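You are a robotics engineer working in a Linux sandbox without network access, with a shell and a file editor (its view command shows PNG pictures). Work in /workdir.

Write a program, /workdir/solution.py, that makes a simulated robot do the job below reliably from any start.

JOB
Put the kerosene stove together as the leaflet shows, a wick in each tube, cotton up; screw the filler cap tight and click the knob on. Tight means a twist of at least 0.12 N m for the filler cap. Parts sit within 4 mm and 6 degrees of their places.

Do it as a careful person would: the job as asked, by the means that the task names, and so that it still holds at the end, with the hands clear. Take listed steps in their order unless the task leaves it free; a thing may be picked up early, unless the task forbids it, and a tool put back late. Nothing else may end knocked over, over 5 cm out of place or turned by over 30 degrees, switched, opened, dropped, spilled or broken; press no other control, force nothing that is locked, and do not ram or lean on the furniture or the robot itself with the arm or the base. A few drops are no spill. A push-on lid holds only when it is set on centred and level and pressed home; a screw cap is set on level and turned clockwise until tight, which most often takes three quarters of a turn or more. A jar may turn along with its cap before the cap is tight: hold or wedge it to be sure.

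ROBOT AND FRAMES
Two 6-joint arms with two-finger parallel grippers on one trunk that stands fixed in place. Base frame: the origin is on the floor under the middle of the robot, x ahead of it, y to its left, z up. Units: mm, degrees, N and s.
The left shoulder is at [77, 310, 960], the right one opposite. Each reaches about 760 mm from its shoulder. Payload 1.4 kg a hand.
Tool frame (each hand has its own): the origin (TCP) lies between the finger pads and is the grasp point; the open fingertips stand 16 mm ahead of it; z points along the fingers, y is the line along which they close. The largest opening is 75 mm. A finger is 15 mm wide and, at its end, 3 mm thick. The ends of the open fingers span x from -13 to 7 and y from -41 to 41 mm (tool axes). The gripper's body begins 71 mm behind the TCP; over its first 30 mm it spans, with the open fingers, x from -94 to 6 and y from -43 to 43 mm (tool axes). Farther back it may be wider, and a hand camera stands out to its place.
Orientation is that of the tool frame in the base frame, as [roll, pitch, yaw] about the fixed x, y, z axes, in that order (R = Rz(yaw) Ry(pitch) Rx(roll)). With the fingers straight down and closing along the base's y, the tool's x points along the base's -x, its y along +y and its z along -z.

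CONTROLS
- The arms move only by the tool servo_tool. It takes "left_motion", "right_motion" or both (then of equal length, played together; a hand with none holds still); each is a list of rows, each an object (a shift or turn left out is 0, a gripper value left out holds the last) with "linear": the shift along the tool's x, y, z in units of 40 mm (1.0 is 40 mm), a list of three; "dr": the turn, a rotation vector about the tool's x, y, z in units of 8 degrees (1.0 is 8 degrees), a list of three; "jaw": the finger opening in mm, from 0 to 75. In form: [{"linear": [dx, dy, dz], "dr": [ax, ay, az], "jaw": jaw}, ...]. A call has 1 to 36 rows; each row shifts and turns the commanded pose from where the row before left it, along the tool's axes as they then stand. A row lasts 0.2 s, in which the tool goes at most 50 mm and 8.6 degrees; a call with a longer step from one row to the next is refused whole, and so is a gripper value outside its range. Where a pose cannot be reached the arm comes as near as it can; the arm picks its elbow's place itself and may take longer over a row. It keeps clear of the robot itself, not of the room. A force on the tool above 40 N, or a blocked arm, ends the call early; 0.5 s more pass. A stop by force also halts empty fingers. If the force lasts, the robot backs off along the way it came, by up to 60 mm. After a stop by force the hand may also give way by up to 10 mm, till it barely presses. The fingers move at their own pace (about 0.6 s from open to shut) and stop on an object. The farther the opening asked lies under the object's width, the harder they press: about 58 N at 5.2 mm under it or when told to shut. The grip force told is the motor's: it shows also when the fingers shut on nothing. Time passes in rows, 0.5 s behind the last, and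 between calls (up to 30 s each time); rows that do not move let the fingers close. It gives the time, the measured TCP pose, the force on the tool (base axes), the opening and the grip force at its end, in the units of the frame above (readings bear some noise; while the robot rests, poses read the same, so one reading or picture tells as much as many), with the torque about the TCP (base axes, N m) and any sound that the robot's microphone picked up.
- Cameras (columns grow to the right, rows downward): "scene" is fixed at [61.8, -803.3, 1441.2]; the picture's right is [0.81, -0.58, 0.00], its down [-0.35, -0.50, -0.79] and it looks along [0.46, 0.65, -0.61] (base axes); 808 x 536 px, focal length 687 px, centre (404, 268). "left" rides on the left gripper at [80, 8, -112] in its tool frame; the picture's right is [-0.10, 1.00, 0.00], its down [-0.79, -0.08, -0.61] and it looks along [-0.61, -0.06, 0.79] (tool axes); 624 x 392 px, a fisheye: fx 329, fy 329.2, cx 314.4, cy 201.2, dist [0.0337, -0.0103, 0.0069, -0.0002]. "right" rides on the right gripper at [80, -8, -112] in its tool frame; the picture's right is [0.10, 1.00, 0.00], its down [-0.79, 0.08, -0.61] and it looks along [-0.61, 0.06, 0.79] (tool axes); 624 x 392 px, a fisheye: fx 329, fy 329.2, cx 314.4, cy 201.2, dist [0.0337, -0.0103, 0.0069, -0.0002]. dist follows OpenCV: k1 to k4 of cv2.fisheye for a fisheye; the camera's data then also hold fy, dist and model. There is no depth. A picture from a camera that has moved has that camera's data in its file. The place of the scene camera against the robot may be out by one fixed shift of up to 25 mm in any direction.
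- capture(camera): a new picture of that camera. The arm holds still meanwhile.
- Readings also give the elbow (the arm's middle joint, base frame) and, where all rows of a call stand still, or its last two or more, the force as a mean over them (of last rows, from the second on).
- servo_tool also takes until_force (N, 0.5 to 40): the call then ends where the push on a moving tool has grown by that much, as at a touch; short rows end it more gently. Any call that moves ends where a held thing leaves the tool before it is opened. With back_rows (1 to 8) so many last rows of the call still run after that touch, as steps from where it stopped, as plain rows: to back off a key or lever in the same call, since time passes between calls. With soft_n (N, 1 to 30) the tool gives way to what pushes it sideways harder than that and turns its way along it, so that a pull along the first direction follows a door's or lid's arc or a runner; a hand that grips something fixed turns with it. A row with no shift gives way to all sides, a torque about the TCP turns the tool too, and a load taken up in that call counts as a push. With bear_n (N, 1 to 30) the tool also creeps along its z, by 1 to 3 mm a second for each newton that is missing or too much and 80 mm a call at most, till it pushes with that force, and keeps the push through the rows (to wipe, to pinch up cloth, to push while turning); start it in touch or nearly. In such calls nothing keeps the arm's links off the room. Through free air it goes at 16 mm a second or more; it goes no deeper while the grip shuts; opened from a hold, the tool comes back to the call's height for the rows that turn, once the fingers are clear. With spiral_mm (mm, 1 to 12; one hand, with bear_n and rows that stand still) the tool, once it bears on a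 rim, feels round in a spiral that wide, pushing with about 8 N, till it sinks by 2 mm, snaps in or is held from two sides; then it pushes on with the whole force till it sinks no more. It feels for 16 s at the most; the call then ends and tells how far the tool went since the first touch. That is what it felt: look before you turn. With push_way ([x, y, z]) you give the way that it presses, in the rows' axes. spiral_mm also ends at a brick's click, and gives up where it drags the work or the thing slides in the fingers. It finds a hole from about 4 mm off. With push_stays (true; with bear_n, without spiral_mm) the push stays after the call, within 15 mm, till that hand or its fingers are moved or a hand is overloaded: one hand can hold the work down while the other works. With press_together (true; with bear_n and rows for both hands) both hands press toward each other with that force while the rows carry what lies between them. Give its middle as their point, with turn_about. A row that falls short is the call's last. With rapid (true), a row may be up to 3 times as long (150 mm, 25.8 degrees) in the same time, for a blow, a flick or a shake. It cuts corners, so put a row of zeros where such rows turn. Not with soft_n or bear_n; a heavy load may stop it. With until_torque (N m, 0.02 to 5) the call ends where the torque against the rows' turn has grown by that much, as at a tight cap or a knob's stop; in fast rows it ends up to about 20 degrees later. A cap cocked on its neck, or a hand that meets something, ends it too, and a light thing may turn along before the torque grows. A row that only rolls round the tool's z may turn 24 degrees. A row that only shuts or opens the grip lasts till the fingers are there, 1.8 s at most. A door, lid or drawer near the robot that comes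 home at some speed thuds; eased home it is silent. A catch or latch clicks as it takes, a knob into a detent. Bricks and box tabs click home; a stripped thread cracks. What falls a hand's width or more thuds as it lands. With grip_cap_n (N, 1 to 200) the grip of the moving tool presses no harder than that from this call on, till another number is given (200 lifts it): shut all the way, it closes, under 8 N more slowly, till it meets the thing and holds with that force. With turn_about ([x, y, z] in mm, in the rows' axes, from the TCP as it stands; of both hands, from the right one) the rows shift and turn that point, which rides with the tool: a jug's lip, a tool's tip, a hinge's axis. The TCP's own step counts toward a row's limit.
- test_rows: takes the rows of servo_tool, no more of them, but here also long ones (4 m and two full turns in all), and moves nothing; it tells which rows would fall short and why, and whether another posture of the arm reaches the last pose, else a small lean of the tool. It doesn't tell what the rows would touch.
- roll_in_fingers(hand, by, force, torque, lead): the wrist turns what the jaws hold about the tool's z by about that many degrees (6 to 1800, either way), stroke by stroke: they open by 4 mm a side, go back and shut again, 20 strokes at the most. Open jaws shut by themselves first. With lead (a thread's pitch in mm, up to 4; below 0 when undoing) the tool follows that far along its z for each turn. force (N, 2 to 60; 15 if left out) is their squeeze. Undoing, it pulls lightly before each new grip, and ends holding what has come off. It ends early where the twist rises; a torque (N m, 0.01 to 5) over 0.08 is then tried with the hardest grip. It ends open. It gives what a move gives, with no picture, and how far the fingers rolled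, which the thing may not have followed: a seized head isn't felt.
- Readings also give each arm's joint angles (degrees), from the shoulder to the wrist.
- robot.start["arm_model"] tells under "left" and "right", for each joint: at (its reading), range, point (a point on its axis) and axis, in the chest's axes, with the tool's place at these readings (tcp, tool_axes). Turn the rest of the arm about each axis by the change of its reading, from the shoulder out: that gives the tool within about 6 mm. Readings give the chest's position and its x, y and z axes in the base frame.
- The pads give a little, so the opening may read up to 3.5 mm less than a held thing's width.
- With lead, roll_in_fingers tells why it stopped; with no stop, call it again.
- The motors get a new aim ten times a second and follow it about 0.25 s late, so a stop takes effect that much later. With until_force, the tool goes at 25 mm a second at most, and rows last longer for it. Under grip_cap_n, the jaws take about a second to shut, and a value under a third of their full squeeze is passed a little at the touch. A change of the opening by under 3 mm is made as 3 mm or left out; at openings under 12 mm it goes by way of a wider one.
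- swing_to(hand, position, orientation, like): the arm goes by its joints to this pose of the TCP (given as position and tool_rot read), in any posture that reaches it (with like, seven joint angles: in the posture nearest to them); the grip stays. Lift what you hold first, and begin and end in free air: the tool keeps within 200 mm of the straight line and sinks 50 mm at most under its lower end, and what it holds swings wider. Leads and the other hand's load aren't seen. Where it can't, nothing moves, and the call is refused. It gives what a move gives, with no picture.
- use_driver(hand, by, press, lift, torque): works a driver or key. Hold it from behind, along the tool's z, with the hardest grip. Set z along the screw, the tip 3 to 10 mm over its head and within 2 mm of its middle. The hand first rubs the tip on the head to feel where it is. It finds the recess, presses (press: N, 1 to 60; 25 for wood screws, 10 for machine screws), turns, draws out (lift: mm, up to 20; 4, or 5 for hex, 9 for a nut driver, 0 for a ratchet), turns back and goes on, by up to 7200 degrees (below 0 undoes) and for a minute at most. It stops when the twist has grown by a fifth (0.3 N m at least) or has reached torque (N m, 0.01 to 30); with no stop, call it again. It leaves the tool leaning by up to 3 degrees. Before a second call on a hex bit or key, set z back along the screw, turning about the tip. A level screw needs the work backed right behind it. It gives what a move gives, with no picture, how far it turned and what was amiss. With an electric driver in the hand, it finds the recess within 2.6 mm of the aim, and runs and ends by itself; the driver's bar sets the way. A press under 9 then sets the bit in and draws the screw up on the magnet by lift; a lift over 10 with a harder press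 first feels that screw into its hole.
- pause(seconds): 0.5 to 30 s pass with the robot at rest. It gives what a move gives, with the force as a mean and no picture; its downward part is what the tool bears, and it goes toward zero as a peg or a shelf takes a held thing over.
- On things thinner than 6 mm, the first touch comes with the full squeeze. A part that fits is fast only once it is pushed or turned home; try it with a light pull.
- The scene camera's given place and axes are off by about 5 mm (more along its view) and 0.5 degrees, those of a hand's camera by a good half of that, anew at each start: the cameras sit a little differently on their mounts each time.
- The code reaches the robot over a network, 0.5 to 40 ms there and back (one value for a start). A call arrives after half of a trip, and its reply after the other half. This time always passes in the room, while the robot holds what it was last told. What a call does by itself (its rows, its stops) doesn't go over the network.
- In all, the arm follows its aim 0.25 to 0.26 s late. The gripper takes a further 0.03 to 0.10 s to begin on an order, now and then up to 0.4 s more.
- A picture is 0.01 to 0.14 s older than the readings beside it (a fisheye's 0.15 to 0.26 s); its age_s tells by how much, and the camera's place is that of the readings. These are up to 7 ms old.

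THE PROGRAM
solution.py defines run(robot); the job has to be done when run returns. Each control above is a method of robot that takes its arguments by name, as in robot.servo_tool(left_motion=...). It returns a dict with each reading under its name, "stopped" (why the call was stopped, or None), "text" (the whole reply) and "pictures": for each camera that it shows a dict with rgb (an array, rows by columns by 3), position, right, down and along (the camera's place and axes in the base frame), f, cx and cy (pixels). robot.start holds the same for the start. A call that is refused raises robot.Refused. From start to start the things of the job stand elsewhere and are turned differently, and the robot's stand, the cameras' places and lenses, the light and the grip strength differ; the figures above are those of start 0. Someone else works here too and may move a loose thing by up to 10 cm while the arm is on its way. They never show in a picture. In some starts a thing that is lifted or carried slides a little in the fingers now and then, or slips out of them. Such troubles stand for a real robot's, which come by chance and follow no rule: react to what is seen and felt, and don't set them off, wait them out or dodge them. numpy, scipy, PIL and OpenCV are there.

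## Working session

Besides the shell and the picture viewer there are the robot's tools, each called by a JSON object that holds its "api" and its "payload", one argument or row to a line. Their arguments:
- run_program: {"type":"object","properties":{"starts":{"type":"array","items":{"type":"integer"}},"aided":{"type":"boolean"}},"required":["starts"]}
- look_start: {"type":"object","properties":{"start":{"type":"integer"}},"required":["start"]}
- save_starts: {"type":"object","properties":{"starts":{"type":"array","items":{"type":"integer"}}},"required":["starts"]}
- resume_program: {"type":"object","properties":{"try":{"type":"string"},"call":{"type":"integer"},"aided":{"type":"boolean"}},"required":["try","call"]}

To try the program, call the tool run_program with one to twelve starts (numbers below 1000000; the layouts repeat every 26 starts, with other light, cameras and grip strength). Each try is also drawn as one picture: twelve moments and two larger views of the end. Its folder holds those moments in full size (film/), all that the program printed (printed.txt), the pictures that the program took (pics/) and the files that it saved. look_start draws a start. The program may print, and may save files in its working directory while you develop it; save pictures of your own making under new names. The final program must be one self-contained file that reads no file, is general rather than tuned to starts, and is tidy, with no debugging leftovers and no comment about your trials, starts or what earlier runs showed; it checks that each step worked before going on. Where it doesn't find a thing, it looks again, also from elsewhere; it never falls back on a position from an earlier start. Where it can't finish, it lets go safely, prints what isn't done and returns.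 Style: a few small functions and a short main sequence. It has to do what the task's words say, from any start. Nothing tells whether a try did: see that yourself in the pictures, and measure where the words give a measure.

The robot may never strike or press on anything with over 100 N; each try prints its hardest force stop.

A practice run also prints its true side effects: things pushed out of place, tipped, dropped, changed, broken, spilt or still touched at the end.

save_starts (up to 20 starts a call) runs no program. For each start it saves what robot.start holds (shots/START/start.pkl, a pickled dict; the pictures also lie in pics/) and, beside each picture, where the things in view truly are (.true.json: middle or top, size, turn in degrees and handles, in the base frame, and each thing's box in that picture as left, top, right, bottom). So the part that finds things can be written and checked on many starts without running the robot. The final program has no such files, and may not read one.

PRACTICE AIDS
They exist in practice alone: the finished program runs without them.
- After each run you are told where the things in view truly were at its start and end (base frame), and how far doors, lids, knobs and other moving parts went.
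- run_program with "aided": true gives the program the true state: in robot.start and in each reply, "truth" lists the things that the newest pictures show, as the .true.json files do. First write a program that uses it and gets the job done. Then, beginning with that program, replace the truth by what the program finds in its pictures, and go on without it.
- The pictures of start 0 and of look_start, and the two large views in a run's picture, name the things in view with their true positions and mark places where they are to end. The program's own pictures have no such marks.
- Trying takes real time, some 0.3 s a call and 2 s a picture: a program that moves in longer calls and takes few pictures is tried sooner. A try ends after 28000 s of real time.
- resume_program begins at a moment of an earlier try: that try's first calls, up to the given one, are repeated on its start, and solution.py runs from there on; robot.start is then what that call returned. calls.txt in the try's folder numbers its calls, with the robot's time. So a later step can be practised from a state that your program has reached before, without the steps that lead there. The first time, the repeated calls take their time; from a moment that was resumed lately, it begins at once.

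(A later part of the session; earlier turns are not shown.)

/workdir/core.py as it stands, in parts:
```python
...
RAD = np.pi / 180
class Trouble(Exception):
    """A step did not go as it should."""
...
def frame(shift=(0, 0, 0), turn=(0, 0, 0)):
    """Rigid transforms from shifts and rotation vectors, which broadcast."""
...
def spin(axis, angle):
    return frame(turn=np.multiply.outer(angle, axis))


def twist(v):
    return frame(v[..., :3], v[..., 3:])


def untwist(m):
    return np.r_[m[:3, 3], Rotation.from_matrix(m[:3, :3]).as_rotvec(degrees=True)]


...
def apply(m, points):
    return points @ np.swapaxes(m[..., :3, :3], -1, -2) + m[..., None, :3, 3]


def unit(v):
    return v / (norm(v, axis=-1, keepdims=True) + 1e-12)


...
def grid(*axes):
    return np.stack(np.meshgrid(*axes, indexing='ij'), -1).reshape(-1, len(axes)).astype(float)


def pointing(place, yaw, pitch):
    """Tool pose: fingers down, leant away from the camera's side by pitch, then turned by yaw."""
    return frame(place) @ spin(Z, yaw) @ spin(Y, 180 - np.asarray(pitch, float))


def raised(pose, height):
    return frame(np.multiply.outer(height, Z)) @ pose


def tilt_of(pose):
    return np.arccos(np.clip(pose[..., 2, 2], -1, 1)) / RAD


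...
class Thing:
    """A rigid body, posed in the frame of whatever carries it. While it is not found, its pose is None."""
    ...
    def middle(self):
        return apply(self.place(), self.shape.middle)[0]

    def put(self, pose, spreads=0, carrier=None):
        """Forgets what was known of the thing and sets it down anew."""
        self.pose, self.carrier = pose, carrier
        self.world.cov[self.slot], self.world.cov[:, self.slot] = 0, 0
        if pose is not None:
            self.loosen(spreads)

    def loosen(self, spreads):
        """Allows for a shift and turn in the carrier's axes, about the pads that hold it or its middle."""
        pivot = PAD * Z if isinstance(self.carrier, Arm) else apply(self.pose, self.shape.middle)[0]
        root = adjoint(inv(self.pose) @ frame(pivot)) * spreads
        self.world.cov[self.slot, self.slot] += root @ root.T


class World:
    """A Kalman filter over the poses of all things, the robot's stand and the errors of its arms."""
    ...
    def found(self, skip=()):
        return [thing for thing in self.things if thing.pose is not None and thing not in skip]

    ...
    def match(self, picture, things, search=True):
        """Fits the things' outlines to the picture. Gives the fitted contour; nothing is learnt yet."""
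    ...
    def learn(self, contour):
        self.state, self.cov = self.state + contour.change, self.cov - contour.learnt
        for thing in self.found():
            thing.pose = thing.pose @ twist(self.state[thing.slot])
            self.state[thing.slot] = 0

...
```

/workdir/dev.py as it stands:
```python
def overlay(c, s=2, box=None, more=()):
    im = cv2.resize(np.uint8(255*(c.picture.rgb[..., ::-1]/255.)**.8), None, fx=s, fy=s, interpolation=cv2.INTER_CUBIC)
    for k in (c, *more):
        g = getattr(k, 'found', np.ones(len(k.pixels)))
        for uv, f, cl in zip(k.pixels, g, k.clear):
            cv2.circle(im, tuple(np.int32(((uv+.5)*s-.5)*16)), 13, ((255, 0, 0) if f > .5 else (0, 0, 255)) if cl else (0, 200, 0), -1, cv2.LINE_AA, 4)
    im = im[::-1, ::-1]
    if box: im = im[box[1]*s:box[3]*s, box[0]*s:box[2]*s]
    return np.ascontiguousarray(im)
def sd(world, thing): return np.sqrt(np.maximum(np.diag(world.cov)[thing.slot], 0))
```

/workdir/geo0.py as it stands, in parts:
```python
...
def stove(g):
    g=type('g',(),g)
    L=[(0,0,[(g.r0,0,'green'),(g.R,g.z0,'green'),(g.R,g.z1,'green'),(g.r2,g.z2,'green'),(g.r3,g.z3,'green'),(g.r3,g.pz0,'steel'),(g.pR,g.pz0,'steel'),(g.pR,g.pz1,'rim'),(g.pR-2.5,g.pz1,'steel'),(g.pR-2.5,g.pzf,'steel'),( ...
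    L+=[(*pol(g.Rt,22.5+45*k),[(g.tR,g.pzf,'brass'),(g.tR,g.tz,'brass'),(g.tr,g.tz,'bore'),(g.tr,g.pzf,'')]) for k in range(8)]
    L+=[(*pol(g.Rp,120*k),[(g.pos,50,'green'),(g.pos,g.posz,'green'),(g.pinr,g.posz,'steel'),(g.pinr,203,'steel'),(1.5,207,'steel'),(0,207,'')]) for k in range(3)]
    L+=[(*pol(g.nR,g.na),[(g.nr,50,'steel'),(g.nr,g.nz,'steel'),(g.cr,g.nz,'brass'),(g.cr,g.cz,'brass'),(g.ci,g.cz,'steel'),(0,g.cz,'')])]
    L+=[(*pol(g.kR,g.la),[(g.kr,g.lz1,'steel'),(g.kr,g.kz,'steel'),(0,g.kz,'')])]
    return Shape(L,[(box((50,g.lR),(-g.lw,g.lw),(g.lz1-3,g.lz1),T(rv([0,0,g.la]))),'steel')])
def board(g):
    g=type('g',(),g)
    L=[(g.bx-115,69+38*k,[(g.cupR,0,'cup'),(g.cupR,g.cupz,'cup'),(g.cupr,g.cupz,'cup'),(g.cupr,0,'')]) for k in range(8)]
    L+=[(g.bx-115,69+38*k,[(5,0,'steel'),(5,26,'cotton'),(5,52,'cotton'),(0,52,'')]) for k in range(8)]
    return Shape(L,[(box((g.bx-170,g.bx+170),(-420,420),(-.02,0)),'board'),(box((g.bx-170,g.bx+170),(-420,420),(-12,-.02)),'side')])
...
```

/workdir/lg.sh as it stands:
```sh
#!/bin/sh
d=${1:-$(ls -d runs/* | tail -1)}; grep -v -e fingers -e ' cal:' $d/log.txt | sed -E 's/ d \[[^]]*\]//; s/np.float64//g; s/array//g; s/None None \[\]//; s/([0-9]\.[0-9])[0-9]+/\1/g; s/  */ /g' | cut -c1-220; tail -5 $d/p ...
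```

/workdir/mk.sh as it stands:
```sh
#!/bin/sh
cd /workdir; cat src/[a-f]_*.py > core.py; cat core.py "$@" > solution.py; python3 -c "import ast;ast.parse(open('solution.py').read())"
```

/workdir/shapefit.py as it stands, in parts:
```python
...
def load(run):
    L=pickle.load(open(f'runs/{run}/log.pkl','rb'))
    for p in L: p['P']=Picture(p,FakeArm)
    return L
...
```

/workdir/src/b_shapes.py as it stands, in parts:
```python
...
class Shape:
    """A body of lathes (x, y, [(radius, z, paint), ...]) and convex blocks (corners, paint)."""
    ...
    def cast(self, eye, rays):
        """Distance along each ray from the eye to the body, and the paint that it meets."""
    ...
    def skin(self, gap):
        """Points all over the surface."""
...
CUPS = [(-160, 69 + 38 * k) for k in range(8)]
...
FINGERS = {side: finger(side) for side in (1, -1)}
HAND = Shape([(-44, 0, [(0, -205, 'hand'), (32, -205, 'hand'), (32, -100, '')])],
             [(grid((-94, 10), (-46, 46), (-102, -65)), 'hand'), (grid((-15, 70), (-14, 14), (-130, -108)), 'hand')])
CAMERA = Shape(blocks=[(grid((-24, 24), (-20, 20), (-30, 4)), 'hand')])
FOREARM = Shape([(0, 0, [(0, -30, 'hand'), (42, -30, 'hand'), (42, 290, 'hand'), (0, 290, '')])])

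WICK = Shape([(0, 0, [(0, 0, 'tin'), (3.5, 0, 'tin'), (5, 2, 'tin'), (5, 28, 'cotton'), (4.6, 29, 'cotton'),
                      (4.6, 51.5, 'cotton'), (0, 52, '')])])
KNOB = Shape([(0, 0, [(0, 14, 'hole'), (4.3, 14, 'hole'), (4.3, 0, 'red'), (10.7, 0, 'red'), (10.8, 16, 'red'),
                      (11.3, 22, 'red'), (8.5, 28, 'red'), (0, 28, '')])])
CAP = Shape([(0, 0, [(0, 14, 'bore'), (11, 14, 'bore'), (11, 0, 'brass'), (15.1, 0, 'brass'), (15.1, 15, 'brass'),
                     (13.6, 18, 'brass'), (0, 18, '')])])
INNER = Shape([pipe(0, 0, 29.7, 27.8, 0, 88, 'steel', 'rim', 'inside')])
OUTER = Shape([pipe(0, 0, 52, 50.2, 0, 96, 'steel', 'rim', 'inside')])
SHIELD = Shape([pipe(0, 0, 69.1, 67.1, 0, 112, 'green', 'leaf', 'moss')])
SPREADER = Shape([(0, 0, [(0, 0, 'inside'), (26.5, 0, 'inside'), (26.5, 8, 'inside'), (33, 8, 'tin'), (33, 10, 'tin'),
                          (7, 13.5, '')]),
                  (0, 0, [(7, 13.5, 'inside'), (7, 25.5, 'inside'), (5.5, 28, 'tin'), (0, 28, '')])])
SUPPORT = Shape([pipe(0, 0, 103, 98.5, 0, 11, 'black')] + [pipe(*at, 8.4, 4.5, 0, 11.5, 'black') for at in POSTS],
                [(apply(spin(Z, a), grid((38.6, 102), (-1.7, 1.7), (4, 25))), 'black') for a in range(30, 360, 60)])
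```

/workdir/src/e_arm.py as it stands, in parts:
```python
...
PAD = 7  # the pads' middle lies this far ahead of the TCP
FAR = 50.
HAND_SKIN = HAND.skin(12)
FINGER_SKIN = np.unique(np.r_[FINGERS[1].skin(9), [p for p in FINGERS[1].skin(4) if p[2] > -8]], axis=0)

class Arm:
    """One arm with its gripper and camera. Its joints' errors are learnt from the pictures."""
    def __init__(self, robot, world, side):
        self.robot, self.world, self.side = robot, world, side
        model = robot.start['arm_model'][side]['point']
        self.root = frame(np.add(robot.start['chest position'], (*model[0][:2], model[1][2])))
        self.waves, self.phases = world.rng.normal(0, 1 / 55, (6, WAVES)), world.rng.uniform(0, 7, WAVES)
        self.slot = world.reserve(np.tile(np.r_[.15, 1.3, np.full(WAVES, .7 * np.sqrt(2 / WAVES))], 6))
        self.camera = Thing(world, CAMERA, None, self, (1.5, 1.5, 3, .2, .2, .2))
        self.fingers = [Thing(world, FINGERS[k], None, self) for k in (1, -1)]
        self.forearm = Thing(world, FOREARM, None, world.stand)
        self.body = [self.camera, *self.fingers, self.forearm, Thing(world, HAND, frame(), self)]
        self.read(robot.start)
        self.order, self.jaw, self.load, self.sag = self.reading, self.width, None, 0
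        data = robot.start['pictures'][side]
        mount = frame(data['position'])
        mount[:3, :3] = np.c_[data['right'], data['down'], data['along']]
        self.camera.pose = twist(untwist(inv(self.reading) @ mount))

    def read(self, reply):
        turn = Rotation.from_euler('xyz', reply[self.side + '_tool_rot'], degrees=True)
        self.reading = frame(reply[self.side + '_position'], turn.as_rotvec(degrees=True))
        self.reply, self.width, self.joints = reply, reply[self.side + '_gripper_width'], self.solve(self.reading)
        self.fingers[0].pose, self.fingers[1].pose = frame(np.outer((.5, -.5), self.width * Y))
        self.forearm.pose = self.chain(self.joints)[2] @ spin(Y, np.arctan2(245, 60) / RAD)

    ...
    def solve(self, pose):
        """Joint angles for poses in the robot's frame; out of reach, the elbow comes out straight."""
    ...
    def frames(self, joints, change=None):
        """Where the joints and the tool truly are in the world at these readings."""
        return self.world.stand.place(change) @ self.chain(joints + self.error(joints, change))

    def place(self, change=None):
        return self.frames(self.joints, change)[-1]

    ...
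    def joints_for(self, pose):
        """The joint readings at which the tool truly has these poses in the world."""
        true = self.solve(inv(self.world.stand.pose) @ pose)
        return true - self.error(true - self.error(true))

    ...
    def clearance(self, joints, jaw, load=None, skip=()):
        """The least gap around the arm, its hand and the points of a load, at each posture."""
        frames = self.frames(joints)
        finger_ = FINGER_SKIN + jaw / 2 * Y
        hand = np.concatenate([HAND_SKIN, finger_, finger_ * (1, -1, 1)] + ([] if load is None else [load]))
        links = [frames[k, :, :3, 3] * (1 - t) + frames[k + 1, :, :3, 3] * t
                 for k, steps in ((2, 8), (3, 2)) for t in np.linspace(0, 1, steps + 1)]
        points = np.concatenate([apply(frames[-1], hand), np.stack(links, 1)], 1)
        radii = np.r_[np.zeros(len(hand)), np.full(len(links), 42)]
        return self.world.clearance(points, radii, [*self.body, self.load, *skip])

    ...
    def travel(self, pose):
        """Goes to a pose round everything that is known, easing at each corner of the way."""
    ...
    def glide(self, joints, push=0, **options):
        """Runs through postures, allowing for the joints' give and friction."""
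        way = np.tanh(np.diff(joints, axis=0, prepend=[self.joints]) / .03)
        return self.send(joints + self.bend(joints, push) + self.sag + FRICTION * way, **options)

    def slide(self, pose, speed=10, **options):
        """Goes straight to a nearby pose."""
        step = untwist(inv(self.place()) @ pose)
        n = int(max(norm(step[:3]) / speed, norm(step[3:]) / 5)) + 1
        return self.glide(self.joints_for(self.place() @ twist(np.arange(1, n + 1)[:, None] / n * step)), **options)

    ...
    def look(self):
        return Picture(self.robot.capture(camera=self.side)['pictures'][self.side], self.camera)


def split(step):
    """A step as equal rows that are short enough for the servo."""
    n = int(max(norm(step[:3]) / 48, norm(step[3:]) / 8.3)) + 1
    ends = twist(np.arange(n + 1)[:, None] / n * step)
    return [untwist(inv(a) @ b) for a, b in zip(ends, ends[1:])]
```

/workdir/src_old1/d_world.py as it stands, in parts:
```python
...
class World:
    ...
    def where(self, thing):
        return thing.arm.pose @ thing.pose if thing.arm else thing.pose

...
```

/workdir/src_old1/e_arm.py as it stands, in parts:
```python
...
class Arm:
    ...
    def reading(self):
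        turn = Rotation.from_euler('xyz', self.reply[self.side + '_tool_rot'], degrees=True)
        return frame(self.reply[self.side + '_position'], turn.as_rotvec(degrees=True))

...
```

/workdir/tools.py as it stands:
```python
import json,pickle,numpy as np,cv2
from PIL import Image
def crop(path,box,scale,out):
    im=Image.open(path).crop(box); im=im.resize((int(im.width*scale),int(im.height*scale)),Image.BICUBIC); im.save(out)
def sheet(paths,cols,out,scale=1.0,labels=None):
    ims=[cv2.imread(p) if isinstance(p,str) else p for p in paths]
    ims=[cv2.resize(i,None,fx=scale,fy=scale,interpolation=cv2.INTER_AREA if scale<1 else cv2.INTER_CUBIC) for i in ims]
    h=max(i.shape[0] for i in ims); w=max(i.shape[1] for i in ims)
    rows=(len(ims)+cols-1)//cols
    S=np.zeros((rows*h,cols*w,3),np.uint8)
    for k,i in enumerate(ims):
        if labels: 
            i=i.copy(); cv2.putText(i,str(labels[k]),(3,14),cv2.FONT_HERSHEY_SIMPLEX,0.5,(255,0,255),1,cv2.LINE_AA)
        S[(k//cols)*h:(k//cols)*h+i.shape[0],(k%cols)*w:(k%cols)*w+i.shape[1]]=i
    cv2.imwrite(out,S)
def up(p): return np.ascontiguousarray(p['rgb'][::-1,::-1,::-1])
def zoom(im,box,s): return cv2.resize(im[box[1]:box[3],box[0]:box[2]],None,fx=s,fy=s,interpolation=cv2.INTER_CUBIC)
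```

View /workdir/v/a.jpg

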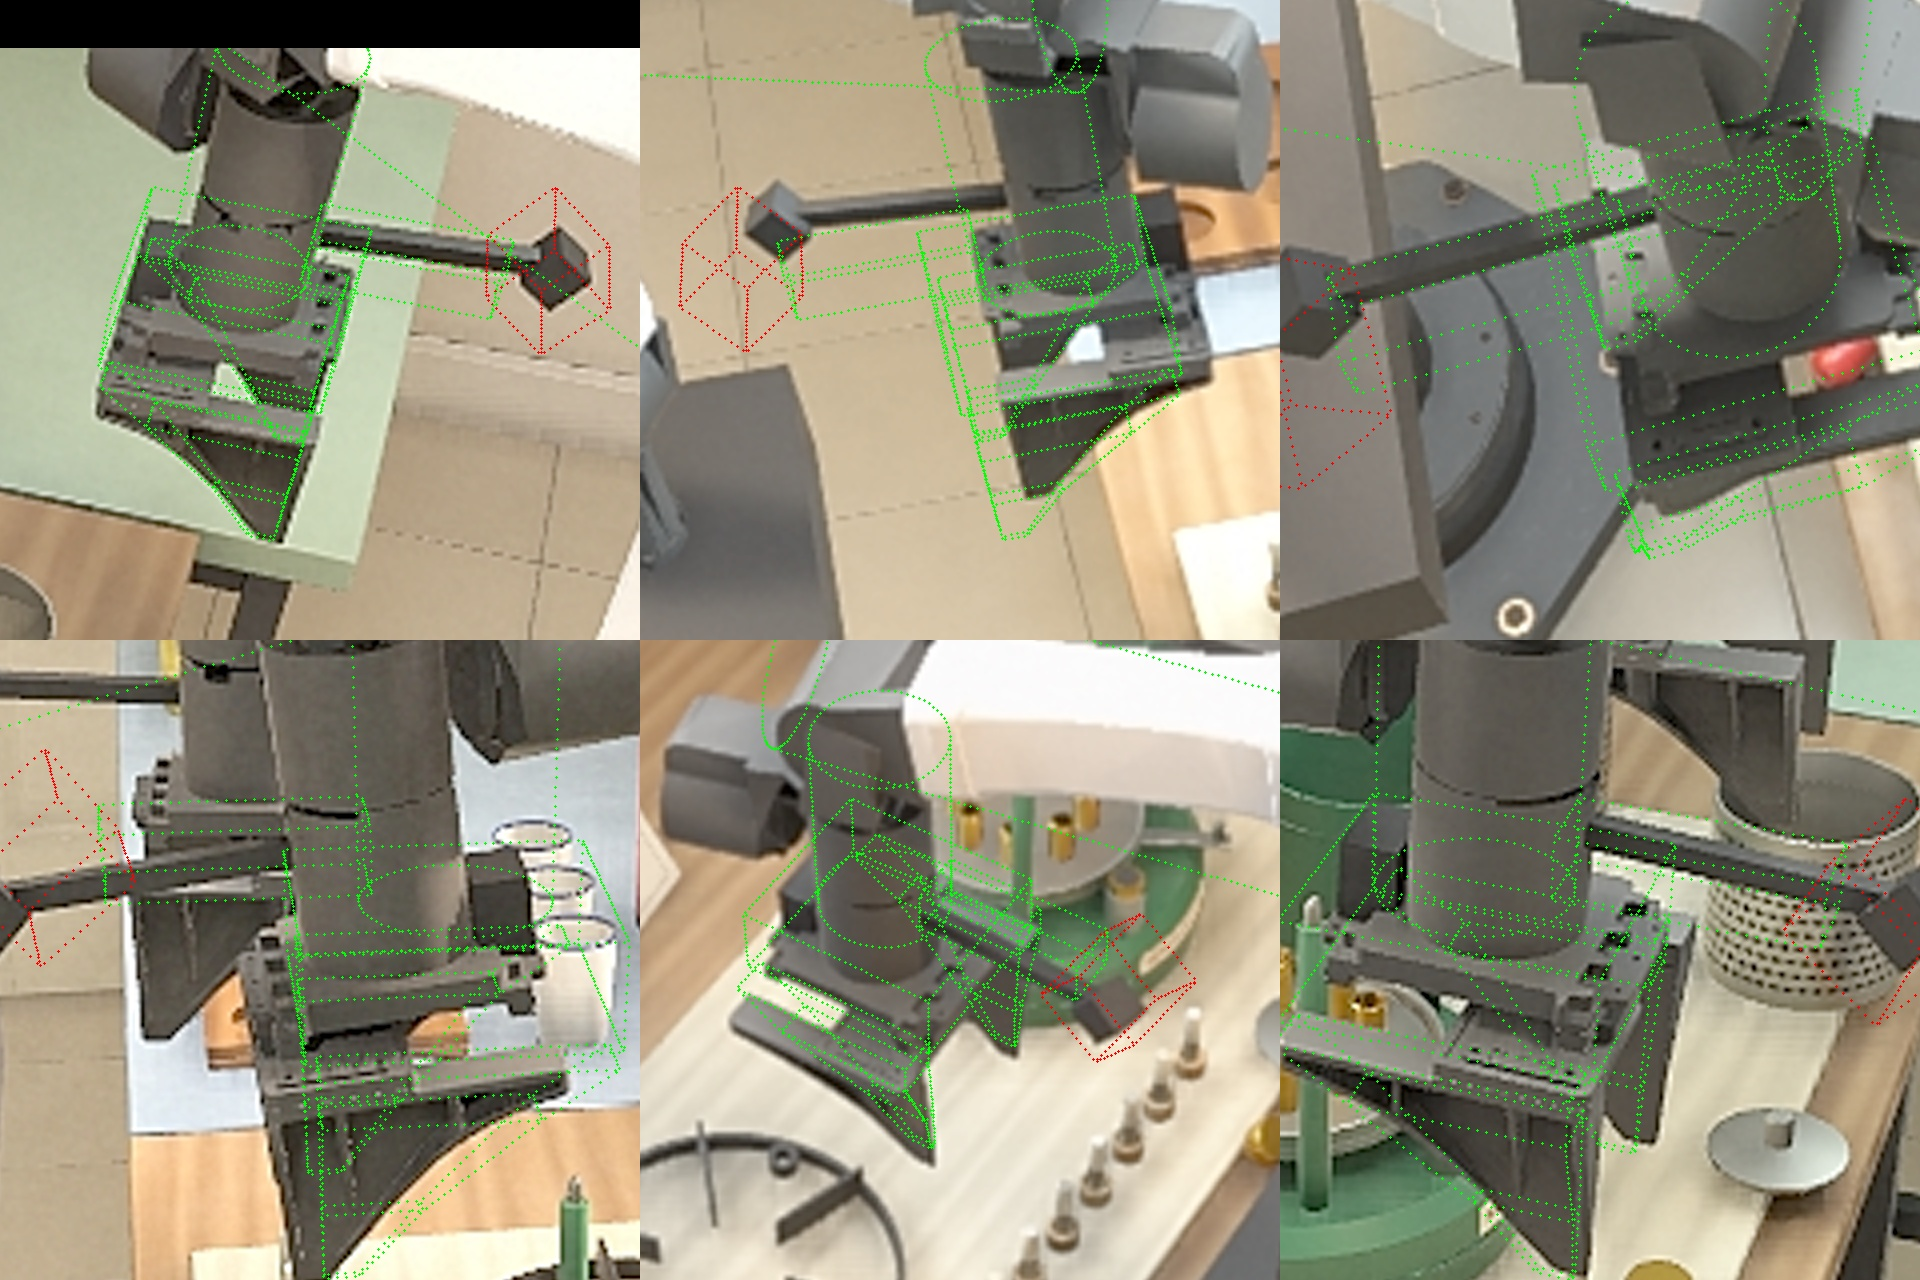

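```bash
cd /workdir && python3 - <<'E'
p='src/b_shapes.py'; s=open(p).read()
a=s.index("HAND = Shape("); b=s.index("FOREARM =")
s=s[:a]+"""HAND = Shape([(-44, 0, [(0, -205, 'hand'), (32, -205, 'hand'), (32, -100, '')])],
             [(grid((-94, 10), (-46, 46), (-102, -65)), 'hand'), (grid((-98, -70), (-18, 18), (-138, -102)), 'hand'),
              (grid((-15, 80), (-12, 12), (-133, -114)), 'hand')])
CAMERA = Shape(blocks=[(grid((-15, 15), (-15, 15), (-28, 2)), 'hand')])
"""+s[b:]
open(p,'w').write(s)
p='src/e_arm.py'; s=open(p).read()
s=s.replace("HAND_SKIN = HAND.skin(12)\n","")
s=s.replace("""        self.camera.pose = twist(untwist(inv(self.reading) @ mount))
""","""        self.camera.pose = twist(untwist(inv(self.reading) @ mount))
        self.skin = np.r_[HAND.skin(12), apply(self.camera.pose, CAMERA.skin(10))]
""")
s=s.replace("np.concatenate([HAND_SKIN,","np.concatenate([self.skin,")
s=s.replace("""                 for k, steps in ((2, 8), (3, 2)) for t in np.linspace(0, 1, steps + 1)]
        points = np.concatenate([apply(frames[-1], hand), np.stack(links, 1)], 1)
        radii = np.r_[np.zeros(len(hand)), np.full(len(links), 42)]
""","""                 for k, steps in ((2, 8), (3, 2)) for t in np.linspace(0, 1, steps + 1)]
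        points = np.concatenate([apply(frames[-1], hand), np.stack(links, 1), apply(frames[4], 65 * Z)], 1)
        radii = 42 * (np.arange(points.shape[1]) >= len(hand))
""")
open(p,'w').write(s)
E
cat > src/f_plan.py <<'E'
# ---------------------------------------------------------------- choosing postures

ROUND = spin(Z, np.arange(0, 360, 10))


def grips(places, leans, yaw=0):
    """Tool poses in a part's frame: pads at each place, fingers leant by each angle."""
    return (spin(Z, yaw) @ pointing(np.array(places, float)[:, None], 0, leans) @ frame(-PAD * Z)).reshape(-1, 4, 4)


def strain(arm, tools, rise, jaw, skip=(), least=2):
    """How awkward it is to come straight down onto each of these tool poses; infinite if it can't be done."""
    joints = arm.joints_for(np.array([raised(tools, h) for h in np.linspace(0, rise, 4 if rise else 1)]))
    slack = arm.slack(joints).min(0)
    gap = np.where(slack > 3, FAR, 0)
    for stage in joints:
        ok = gap > least
        gap[ok] = np.minimum(gap[ok], arm.clearance(stage[ok], jaw, skip=skip))
    posture = (((joints[0] - (0, 20, 0, 45, 0, 0)) / 110) ** 2).sum(-1)
    return np.where(gap > least, 12 / np.maximum(slack, 1) + 12 / np.maximum(gap, 1) + posture, np.inf)


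def vantage(arm, points, distance, slant, rise=0, floor=0):
    """The cost and the tool pose of a clear view of the points, from about so far and so far off the vertical."""
    world, mount, rng = arm.world, arm.camera.pose, arm.world.rng
    yaw, lean, below, far = rng.uniform((-130, -15, 12, .9), (130, 60, 30, 1.2), (500, 4)).T
    sight = mount[:3, 3] + (far * distance)[:, None] * np.c_[-np.sin(below * RAD), 0 * below, np.cos(below * RAD)]
    tools = pointing(points.mean(0), yaw, lean) @ frame(-sight)
    cost = strain(arm, tools, rise, 75, least=30) + ((lean + below - slant) / 20) ** 2 + 3 * far
    cost[tools[:, 2, 3] < floor] = np.inf
    own, best = world.view(arm.camera), np.argsort(cost)[:30]
    for k in best[np.isfinite(cost[best])]:
        eye = inv(tools[k] @ mount)
        view = {thing: pose if thing in arm.body else eye @ arm.camera.place() @ pose for thing, pose in own.items()}
        seen = apply(eye, points)
        framed = abs(seen[:, :2]) < seen[:, 2:] * (1.1, .62)
        cost[k] += 8 * np.mean(~framed.all(1) | (cast(view, unit(seen))[0] < norm(seen, axis=1) - 3))
    k = best[cost[best].argmin()]
    return cost[k], tools[k]


E
cat > xcommon.py <<'E'

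import pickle, time, builtins
np.set_printoptions(precision=2, suppress=True, linewidth=170)
_out = open('log.txt', 'w')
def print(*a): builtins.print(*a, file=_out, flush=True)
LOG = []; CALLS = []
SHAPES = {'inner': INNER, 'outer': OUTER, 'heat': SHIELD, 'flame': SPREADER, 'filler': CAP, 'lever': KNOB, 'pan': SUPPORT}
class Spy:
    def __init__(s, robot): s.r = robot; s.start = robot.start; s.truth = {}; s.n = 0; s.last = None; s.Refused = robot.Refused
    def capture(s, camera):
        c = s.r.capture(camera=camera); s.n += 1; s.truth = c.get('truth'); s.last = dict(c['pictures'][camera]); s.last['reply'] = {k: v for k, v in c.items() if k != 'pictures'}; return c
    def __getattr__(s, k):
        def f(**kw):
            s.n += 1; return getattr(s.r, k)(**kw)
        return f
def keep(a, tag):
    w = a.world; d = a.robot.last
    d.update(h=a.side, read=a.reading, jaw=a.width, tag=tag, truth=a.robot.truth, tool=a.place(), cam=a.camera.place(), things={t.name: t.place() for t in w.found() if hasattr(t, 'name')}); LOG.append(d)
def snap(a, tag='', show=()):
    w = a.world; p = a.look(); b = a.place()
    w.stove.loosen((.2, .2, 0, 0, 0, .1))
    c = w.match(p, [w.board, w.stove])
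    if c.quality > .4: w.learn(c)
    cs = []
    for t in show:
        k = w.match(p, [t]); cs.append(k)
        if k.quality > .3: w.learn(k)
    print(f' pic{len(LOG)} call{a.robot.n} {a.side} {tag}: q {c.quality:.2f} s {c.surprise:.1f} d', untwist(inv(b) @ a.place()), [f'{k.quality:.2f}/{k.surprise:.1f}' for k in cs])
    cv2.imwrite(f'o{len(LOG):03d}.jpg', overlay(c, 2, None, cs)); keep(a, tag)
    return p
def state(a, tag=''):
    r = a.reply; CALLS.append(dict(h=a.side, tag=tag, order=a.order, read=a.reading, F=r[a.side + '_force'], T=r[a.side + '_wrist_torque'], root=a.root, place=a.place()))
    print(f'  [{tag}] call{a.robot.n} p', a.place()[:3, 3], 'lead', a.solve(a.order) - a.joints, 'F', r[a.side + '_force'], 'T', r[a.side + '_wrist_torque'], 'w', a.width, r[a.side + '_finger_force'], r['stopped'], r.get('sound'), [l for l in r['text'].split('\n') if not l.startswith(('left', 'right', 'chest', 'clock'))])
def truth_pose(t, S):
    k = t['name'].split()[0]
    return frame(np.array(t['centre']) - S, (t['yaw'] + 90 * (k == 'pan')) * Z) @ spin(Y, t['tilt']) @ frame(-SHAPES[k].middle)
def adopt(w, truth, S):
    for t in truth or ():
        k = t['name'].split()[0]
        if k in SHAPES and k not in w.parts:
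            w.parts[k] = Thing(w, SHAPES[k]); w.parts[k].name = k; w.parts[k].put(truth_pose(t, S), (1, 1, 0, 0, 0, 0))
def begin(robot):
    tr = robot.start['truth']; wk = [t['centre'] for t in tr if t['name'] == 'stove wick']
    S = np.array([wk[0][0] + 160, min(x[1] for x in wk) - 69, 752.]); print(S, len(wk))
    robot = Spy(robot); w = World(); w.stand.put(frame(-S)); w.stand.loosen((3, 3, 2, .2, .2, .3))
    w.stove.put(frame(), (1, 1, 0, 0, 0, .5)); w.stove.name = 'stove'; w.board.name = 'board'; w.table.name = 'table'
    w.wicks = [Thing(w, WICK) for k in range(8)]
    for k, (t, c) in enumerate(zip(w.wicks, CUPS)): t.put(frame((*c, 0)), (.3, .3, 0, .5, .5, 0)); t.name = f'wick{k}'
    w.parts = {}; adopt(w, tr, S)
    A = {h: Arm(robot, w, h) for h in ('left', 'right')}
    for a in A.values():
        sg = 1 if a.side == 'left' else -1
        a.park = w.stand.pose @ pointing((230, 430 * sg, 1060), 30 * sg, 10)
        a.home = w.stand.pose @ pointing((250, 230 * sg, 1080), -20 * sg, 10)
    for a in sorted(A.values(), key=lambda a: -abs(a.reading[1, 3])): a.travel(a.home)
    for a in A.values():
        p = a.look(); f = w.match(p, a.fingers); print('fingers', f.quality, f.surprise); w.learn(f); snap(a, 'home'); adopt(w, robot.truth, S)
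        print(a.camera.pose[:3, 3])
    return robot, w, A, S
def other(A, a): return A['left' if a.side == 'right' else 'right']
def park(a):
    if norm((a.place() - a.park)[:3, 3]) > 40: a.jaw = 75; a.travel(a.park)
def choose(arms, part, G, goal, rise0, rise1, jaw0, jaw1, spins=ROUND):
    best = []
    for a in arms:
        t0, t1 = (M @ spins[:, None] @ G for M in (part.place(), goal)); skip = [t for b in arms for t in b.body]
        c0, c1 = strain(a, t0, rise0, jaw0, skip), strain(a, t1, rise1, jaw1, skip + [part])
        c = c0.min(0) + c1.min(0) + (np.maximum(tilt_of(G @ spin(Y, 180)) - 30, 0) / 20) ** 2 * getattr(part, 'leanw', 1); g = c.argmin()
        best.append((c[g], a, g, c0[:, g].argmin(), c1[:, g].argmin()))
    c, a, g, i, j = min(best, key=lambda b: b[0]); print('plan', part.name, [b[0] for b in best], a.side, g, i, j)
    if not np.isfinite(c): raise Trouble('no grip')
    return a, spins[i] @ G[g], spins[j] @ G[g], spins[i] @ inv(spins[j])
def guarded(body):
    def run(robot):
        try: body(robot)
        finally: pickle.dump(LOG, open('log.pkl', 'wb')); pickle.dump(CALLS, open('calls.pkl', 'wb'))
    return run
def terr(a, part, S):
    return [(np.array(t['centre']) - S - part.middle(), t['tilt'], round(tilt_of(part.place()), 1)) for t in a.robot.truth if t['name'].split()[0] == part.name]
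E
cat > x5.py <<'E'
@guarded
def run(robot):
    robot, w, A, S = begin(robot)
    def view(points, distance, tag, show=()):
        t = time.time(); bodies = [t for a in A.values() for t in a.body]
        a = A['left' if points[:, 1].mean() + S[1] > 0 else 'right']; park(other(A, a))
        c, pose = vantage(a, points, distance, 30, floor=165)
        if not np.isfinite(c): print('no vantage', tag); return
        t1 = time.time(); a.travel(pose); t2 = time.time(); snap(a, tag, show); adopt(w, robot.truth, S); print('   cost', c, 'times', t1 - t, t2 - t1, time.time() - t2, untwist(pose @ spin(Y, 180)))
    for y in (260, 0, -200, -420): view(grid((-200, -120, -40, 40), (y - 100, y, y + 100), (10,)), 380, f'section{y}')
    for n, t in sorted(w.parts.items(), key=lambda t: t[1].middle()[1]):
        view(apply(t.place(), t.shape.skin(t.shape.radius / 3)) + 4 * Z, 280, n)
    if S[0] == 535 and S[1] == -30:
        a = A['left']; park(A['right'])
        for lean, yaw in ((0, -20), (35, -40), (30, 15)):
            a.jaw = 0; P = pointing((-185, 10, 0), yaw, lean) @ frame(-16 * Z); P = raised(P, 6.4 * np.sin(lean * RAD))
            a.travel(raised(P, 40)); snap(a, 'pre'); a.slide(raised(P, 5), 5); state(a, 'near'); q = a.joints_for(P)
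            for f in (0, 2, 4, 7, 10):
                a.glide(np.array([q] * 3), push=f); state(a, f'push {f}')
            a.slide(raised(P, 40))
E
./mk.sh dev.py xcommon.py x5.py
```

```text
(no output)
```

{"api": "run_program", "payload": {
  "starts": [2],
  "aided": true
}}

```text
start 2: the program crashed; ended at 2 s after 1 calls; force stops 0; side effects: none; picture: runs/012_start2/film.png
truly, at the start (base frame, mm): stove wick middle [375.0, 305.0, 778.0], turned -90.0 degrees; stove wick middle [375.0, 267.0, 778.0], turned -90.0 degrees; stove wick middle [375.0, 229.0, 778.0], turned -90.0 degrees; stove wick middle [375.0, 191.0, 778.0], turned -90.0 degrees; stove wick middle [375.0, 153.0, 778.0], turned -90.0 degrees; stove wick middle [375.0, 115.0, 778.0], turned -90.0 degrees; stove wick middle [375.0, 77.0, 778.0], turned -90.0 degrees; stove wick middle [375.0, 39.0, 778.0], turned -90.0 degrees; inner burner sleeve middle [422.0, -442.0, 796.0], turned 32.0 degrees; outer burner sleeve middle [405.0, -315.0, 800.0], turned -90.0 degrees; heat shield middle [648.0, -264.0, 808.0], turned -26.0 degrees; flame spreader middle [355.0, -199.0, 766.0], turned 56.0 degrees; pan support middle [530.0, 242.0, 765.0], turned -167.0 degrees; filler cap middle [327.0, 177.0, 761.0], turned 69.0 degrees; lever knob middle [363.0, -43.0, 763.0], turned 88.0 degrees; cream work board middle [490.0, -30.0, 753.0], turned -90.0 degrees
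truly, at the end (base frame, mm): stove wick middle [375.0, 305.0, 778.0], turned -90.0 degrees; stove wick middle [375.0, 267.0, 778.0], turned -90.0 degrees; stove wick middle [375.0, 229.0, 778.0], turned -90.0 degrees; stove wick middle [375.0, 191.0, 778.0], turned -90.0 degrees; stove wick middle [375.0, 153.0, 778.0], turned -90.0 degrees; stove wick middle [375.0, 115.0, 778.0], turned -90.0 degrees; stove wick middle [375.0, 77.0, 778.0], turned -90.0 degrees; stove wick middle [375.0, 39.0, 778.0], turned -90.0 degrees; inner burner sleeve middle [422.0, -442.0, 796.0], turned 32.0 degrees; outer burner sleeve middle [405.0, -315.0, 800.0], turned -90.0 degrees; heat shield middle [648.0, -264.0, 808.0], turned -26.0 degrees; flame spreader middle [355.0, -199.0, 766.0], turned 56.0 degrees; pan support middle [530.0, 242.0, 765.0], turned -167.0 degrees; filler cap middle [327.0, 177.0, 761.0], turned 69.0 degrees; lever knob middle [363.0, -43.0, 763.0], turned 88.0 degrees; cream work board middle [490.0, -30.0, 753.0], turned -90.0 degrees
Traceback (most recent call last):
  File "solution.py", line 822, in run
    try: body(robot)
         ~~~~^^^^^^^
  File "solution.py", line 829, in run
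    robot, w, A, S = begin(robot)
                     ~~~~~^^^^^^^
  File "solution.py", line 802, in begin
    for a in sorted(A.values(), key=lambda a: -abs(a.reading[1, 3])): a.travel(a.home)
                                                                      ~~~~~~~~^^^^^^^^
  File "solution.py", line 660, in travel
    raise Trouble(f'the {self.side} arm was stopped: {self.reply["stopped"]}')
<run_path>.Trouble: the right arm was stopped: None
```

```bash
cd /workdir && cat runs/012_start2/calls.txt | cut -c1-1500; cat runs/012_start2/log.txt; grep -h -i "short" -r runs/0*/printed.txt runs/0*/calls.txt runs/0*/log.txt | cut -c1-400 | head; python3 - <<'E'
from core import *
import pickle
class R: pass
st=pickle.load(open('shots/2/start.pkl','rb')); r=R(); r.start=st
w=World(); w.stand.put(frame())
for h,sg in (('left',1),('right',-1)):
    a=Arm(r,w,h); print(a.joints, a.reading[:3,3], a.solve(pointing((250, 230 * sg, 1080), -20 * sg, 10)), a.solve(pointing((230, 430 * sg, 1060), 30 * sg, 10)))
E
```

```text
1 2.4 s servo_tool
[535. -30. 752.] 8
left hand out of reach, approached as far as the arm can: row 2 (row 2: the arm is stretched; short by
[-26.76024026   9.18276191  -5.88952193  87.42231402  -0.13409479
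 -26.55818116] [ 290.   161.6 1026.8] [-2.02255477e+01 -9.93250588e+00 -6.92693150e-01  9.06252749e+01
  3.91658527e-02 -2.22121179e-01] [36.9033128  -9.2377084   3.63612202 85.67263464 -1.19593631  6.79942532]
[-24.20610128   5.68026425   5.3423572   78.51849351  -0.78066429
 -24.10844212] [ 288.6 -424.9  994.5] [ 2.01759922e+01 -9.94661119e+00 -6.81384038e-01  9.06280414e+01
 -3.05606760e-02  1.73318487e-01] [-36.94341957  -9.21248466   3.61533983  85.66902021   1.20285151
  -6.83894009]
```

```bash
cd /workdir && python3 - <<'E'
p='xcommon.py'; s=open(p).read()
s=s.replace("a.park = w.stand.pose @ pointing((230, 430 * sg, 1060), 30 * sg, 10)","a.park = a.frames(np.array([35. * sg, -15, 5, 82, 0, 0]))[-1]")
s=s.replace("a.home = w.stand.pose @ pointing((250, 230 * sg, 1080), -20 * sg, 10)","a.home = a.frames(np.array([-20. * sg, -12, 2, 84, 0, 0]))[-1]; print(a.park[:3, 3] + S, a.home[:3, 3] + S)")
open(p,'w').write(s)
p='src/e_arm.py'; s=open(p).read()
s=s.replace("""f'the {self.side} arm was stopped: {self.reply["stopped"]}'""","""f'the {self.side} arm was stopped: {self.reply["stopped"] or "out of reach"}'""")
open(p,'w').write(s)
E
./mk.sh dev.py xcommon.py x5.py
```

```text
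(no output)
```

{"api": "run_program", "payload": {
  "starts": [2],
  "aided": true
}}

```text
start 2: the program ran to its end; ended at 113 s after 58 calls; force stops 0; side effects: none; picture: runs/013_start2/film.png
truly, at the start (base frame, mm): stove wick middle [375.0, 305.0, 778.0], turned -90.0 degrees; stove wick middle [375.0, 267.0, 778.0], turned -90.0 degrees; stove wick middle [375.0, 229.0, 778.0], turned -90.0 degrees; stove wick middle [375.0, 191.0, 778.0], turned -90.0 degrees; stove wick middle [375.0, 153.0, 778.0], turned -90.0 degrees; stove wick middle [375.0, 115.0, 778.0], turned -90.0 degrees; stove wick middle [375.0, 77.0, 778.0], turned -90.0 degrees; stove wick middle [375.0, 39.0, 778.0], turned -90.0 degrees; inner burner sleeve middle [422.0, -442.0, 796.0], turned 32.0 degrees; outer burner sleeve middle [405.0, -315.0, 800.0], turned -90.0 degrees; heat shield middle [648.0, -264.0, 808.0], turned -26.0 degrees; flame spreader middle [355.0, -199.0, 766.0], turned 56.0 degrees; pan support middle [530.0, 242.0, 765.0], turned -167.0 degrees; filler cap middle [327.0, 177.0, 761.0], turned 69.0 degrees; lever knob middle [363.0, -43.0, 763.0], turned 88.0 degrees; cream work board middle [490.0, -30.0, 753.0], turned -90.0 degrees
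truly, at the end (base frame, mm): stove wick middle [375.0, 305.0, 778.0], turned -90.0 degrees; stove wick middle [375.0, 267.0, 778.0], turned -90.0 degrees; stove wick middle [375.0, 229.0, 778.0], turned -90.0 degrees; stove wick middle [375.0, 191.0, 778.0], turned -90.0 degrees; stove wick middle [375.0, 153.0, 778.0], turned -90.0 degrees; stove wick middle [375.0, 115.0, 778.0], turned -90.0 degrees; stove wick middle [375.0, 77.0, 778.0], turned -90.0 degrees; stove wick middle [375.0, 39.0, 778.0], turned -90.0 degrees; inner burner sleeve middle [422.0, -442.0, 796.0], turned 32.0 degrees; outer burner sleeve middle [405.0, -315.0, 800.0], turned -90.0 degrees; heat shield middle [648.0, -264.0, 808.0], turned -26.0 degrees; flame spreader middle [355.0, -199.0, 766.0], turned 56.0 degrees; pan support middle [530.0, 242.0, 765.0], turned -166.0 degrees; filler cap middle [327.0, 177.0, 761.0], turned 69.0 degrees; lever knob middle [359.0, -44.0, 763.0], turned 169.0 degrees; cream work board middle [490.0, -30.0, 753.0], turned -90.0 degrees
```

```bash
cd /workdir; ./lg.sh runs/013_start2 | cut -c1-260; python3 -c "
from tools import *
import glob
f=sorted(glob.glob('runs/013_start2/o0*.jpg'))
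sheet(f,4,'v/a.jpg',.39,labels=list(range(len(f))))"
```

```text
[535. -30. 752.] 8
[ 235.9 423.4 1074.6] [ 266.5 224.8 1076.8]
[ 235.9 -423.2 1074.6] [ 266.5 -224.6 1076.8]
 pic0 call4 left home: q 0.7 s 4.1 []
[ 81.3 7.0 -110.6]
 pic1 call6 right home: q 0.7 s 2.1 []
[ 79.1 -5.9 -107.6]
 pic2 call9 left section260: q 0.7 s 3.2 []
 cost 5.0 times 2.8 1.5 1.3 [-174.5 237.3 202.6 0.6 -7.6 9.3 ]
 pic3 call12 right section0: q 0.7 s 2.1 []
 cost 8.5 times 2.5 3.5 1.2 [-206.7 5.1 214.2 0.0 -8.3 0.3]
 pic4 call14 right section-200: q 0.7 s 1.5 []
 cost 6.1 times 0.3 1.9 1.0 [-181.2 -166.4 222.3 -0.5 -3.8 -15.1]
 pic5 call16 right section-420: q 0.7 s 1.4 []
 cost 5.8 times 0.3 2.3 1.3 [-215.2 -475. 210.6 2.0 -9.5 24.3]
 pic6 call18 right inner: q 0.6 s 1.2 []
 cost 6.5 times 0.5 1.5 1.1 [-173.9 -422.8 185.0 3.2 -23.5 15.3]
 pic7 call20 right outer: q 0.6 s 1.1 []
 cost 6.4 times 0.6 2.0 1.2 [-205.6 -253.2 179.3 -2.0 -12.3 -18.5]
 pic8 call22 right heat: q 0.7 s 1.3 []
 cost 7.6 times 0.2 2.2 1.0 [ 35.5 -231.5 186.6 0.5 -23.9 2.6]
 pic9 call24 right flame: q 0.7 s 1.8 []
 cost 7.8 times 0.7 2.3 1.2 [-204.1 -175.5 179.9 2.8 -10.9 28.7]
 pic10 call26 right lever: q 0.7 s 1.3 []
 cost 7.1 times 0.7 2.0 1.2 [-190.6 -39.5 166.5 9.2 -14.6 63.9]
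 pic11 call29 left filler: q 0.7 s 1.5 []
 cost 7.8 times 3.8 2.6 1.1 [-224.6 208.1 178.7 -2.2 -8.5 -29.3 ]
 pic12 call31 left pan: q 0.7 s 1.9 []
 cost 7.5 times 0.5 1.8 1.2 [-95.3 301. 168.2 -2.7 -13.7 -22.3]
 pic13 call33 left pre: q 0.6 s 2.6 []
 [near] call34 p [-184.9 9.4 27.6] lead [-0.1 1.1 0.1 -0.6 0.0 0.1] F [0.6, 0.9, 2.7] T [-0.0, -0.0, 0.0] w 0.0 39.1 
 [push 0] call35 p [-184.7 9.5 27.2] lead [ 0. 0.9 0.8 -1.8 0.0 -0.1] F [1.9, -1.2, 2.5] T [-0.0, -0.0, -0.0] w 0.0 39.4 
 [push 2] call36 p [-185.2 10.4 18.2 ] lead [ 0.0 0.6 0.6 -1.3 0.0 -0.1] F [0.6, 0.1, 3.5] T [-0.0, -0.0, -0.0] w 0.0 39.1 
 [push 4] call37 p [-185.0 10.8 18.0] lead [-0.0 1.3 0.5 -1.6 0.2 -0.1] F [1.9, -1.5, 4.6] T [0.0, -0.0, 0.0] w 0.0 39.7 
 [push 7] call38 p [-184.7 10.9 17.6] lead [-0.0 2.1 1.0 -2.7 0.4 -0.1] F [0.1, -0.2, 7.7] T [-0.0, -0.1, 0.0] w 0.0 39.1 
 [push 10] call39 p [-185.1 10.7 17.4] lead [ 0.0 2.9 1.4 -3.7 0.5 -0.1] F [1.4, -0.5, 11.2] T [-0.1, -0.0, -0.0] w 0.0 39.1 
 pic14 call42 left pre: q 0.6 s 2.2 []
 [near] call43 p [-193.3 16.2 21.4] lead [-0. 0.2 0.3 -0.6 -0.1 -0. ] F [0.5, 0.1, 0.6] T [0.0, 0.0, -0.0] w 0.0 39.2 
 [push 0] call44 p [-192.0 16.2 18.0] lead [-0.0 0.1 0.2 -0.6 -0.0 0.1 ] F [-0.4, 1.5, 0.5] T [-0.0, 0.0, 0.0] w 0.0 38.8 
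 [push 2] call45 p [-193.2 17.4 16.5] lead [-0.0 0.7 0.2 0.5 -0.1 -0.0] F [-0.7, -0.3, 3.7] T [-0.0, 0.0, 0.0] w 0.0 39.1 
 [push 4] call46 p [-193.7 17.4 16.4] lead [ 0.1 1.2 0.7 1.4 -0.4 -0. ] F [-0.8, 1.1, 4.7] T [0.0, -0.0, -0.0] w 0.0 39.6 
 [push 7] call47 p [-193.8 18.0 16.0] lead [ 0.1 2.2 0.8 3.5 -0.7 -0.0] F [-0.4, 1.8, 7.9] T [-0.1, -0.1, 0.0] w 0.0 38.9 
 [push 10] call48 p [-193.5 18.7 15.9] lead [-0.0 2.9 2.0 4.1 -0.8 -0.1] F [-1.9, 1.5, 12.0] T [-0.0, -0.0, 0.0] w 0.0 39.1 
 pic15 call51 left pre: q 0.6 s 2.4 []
 [near] call52 p [-193.6 7.5 20.7] lead [-0.1 -0.1 0.6 -0.6 0.2 0.2] F [0.4, -0.1, 1.4] T [0.0, 0.0, 0.0] w 0.0 39.4 
 [push 0] call53 p [-192.9 7.7 18. ] lead [ 0.0 -0.0 0.4 -0.6 0.0 0.1 ] F [-0.6, 1.0, 1.1] T [0.0, 0.0, 0.0] w 0.0 39.4 
 [push 2] call54 p [-193.2 7.5 17.8 ] lead [ 0.0 0.5 0.6 -0.3 -0.5 0. ] F [-0.8, 0.6, 3.1] T [-0.0, -0.0, -0.0] w 0.0 38.9 
 [push 4] call55 p [-193.0 8.0 17.6] lead [ 0.0 1.1 0.9 -0.1 -1.0 -0.1] F [-1.0, 1.1, 4.2] T [-0.0, -0.0, 0.0] w 0.0 39.8 
 [push 7] call56 p [-193.6 8.2 17.2] lead [-0.0 1.9 1.3 0.1 -1.7 -0.2] F [-0.1, 0.4, 7.4] T [-0.0, -0.0, -0.0] w 0.0 39.4 
 [push 10] call57 p [-194.8 7.7 17.1] lead [ 0.1 2.8 1.7 0.4 -2.4 -0.1] F [1.0, -1.3, 10.1] T [-0.0, -0.0, -0.0] w 0.0 39.7 
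```

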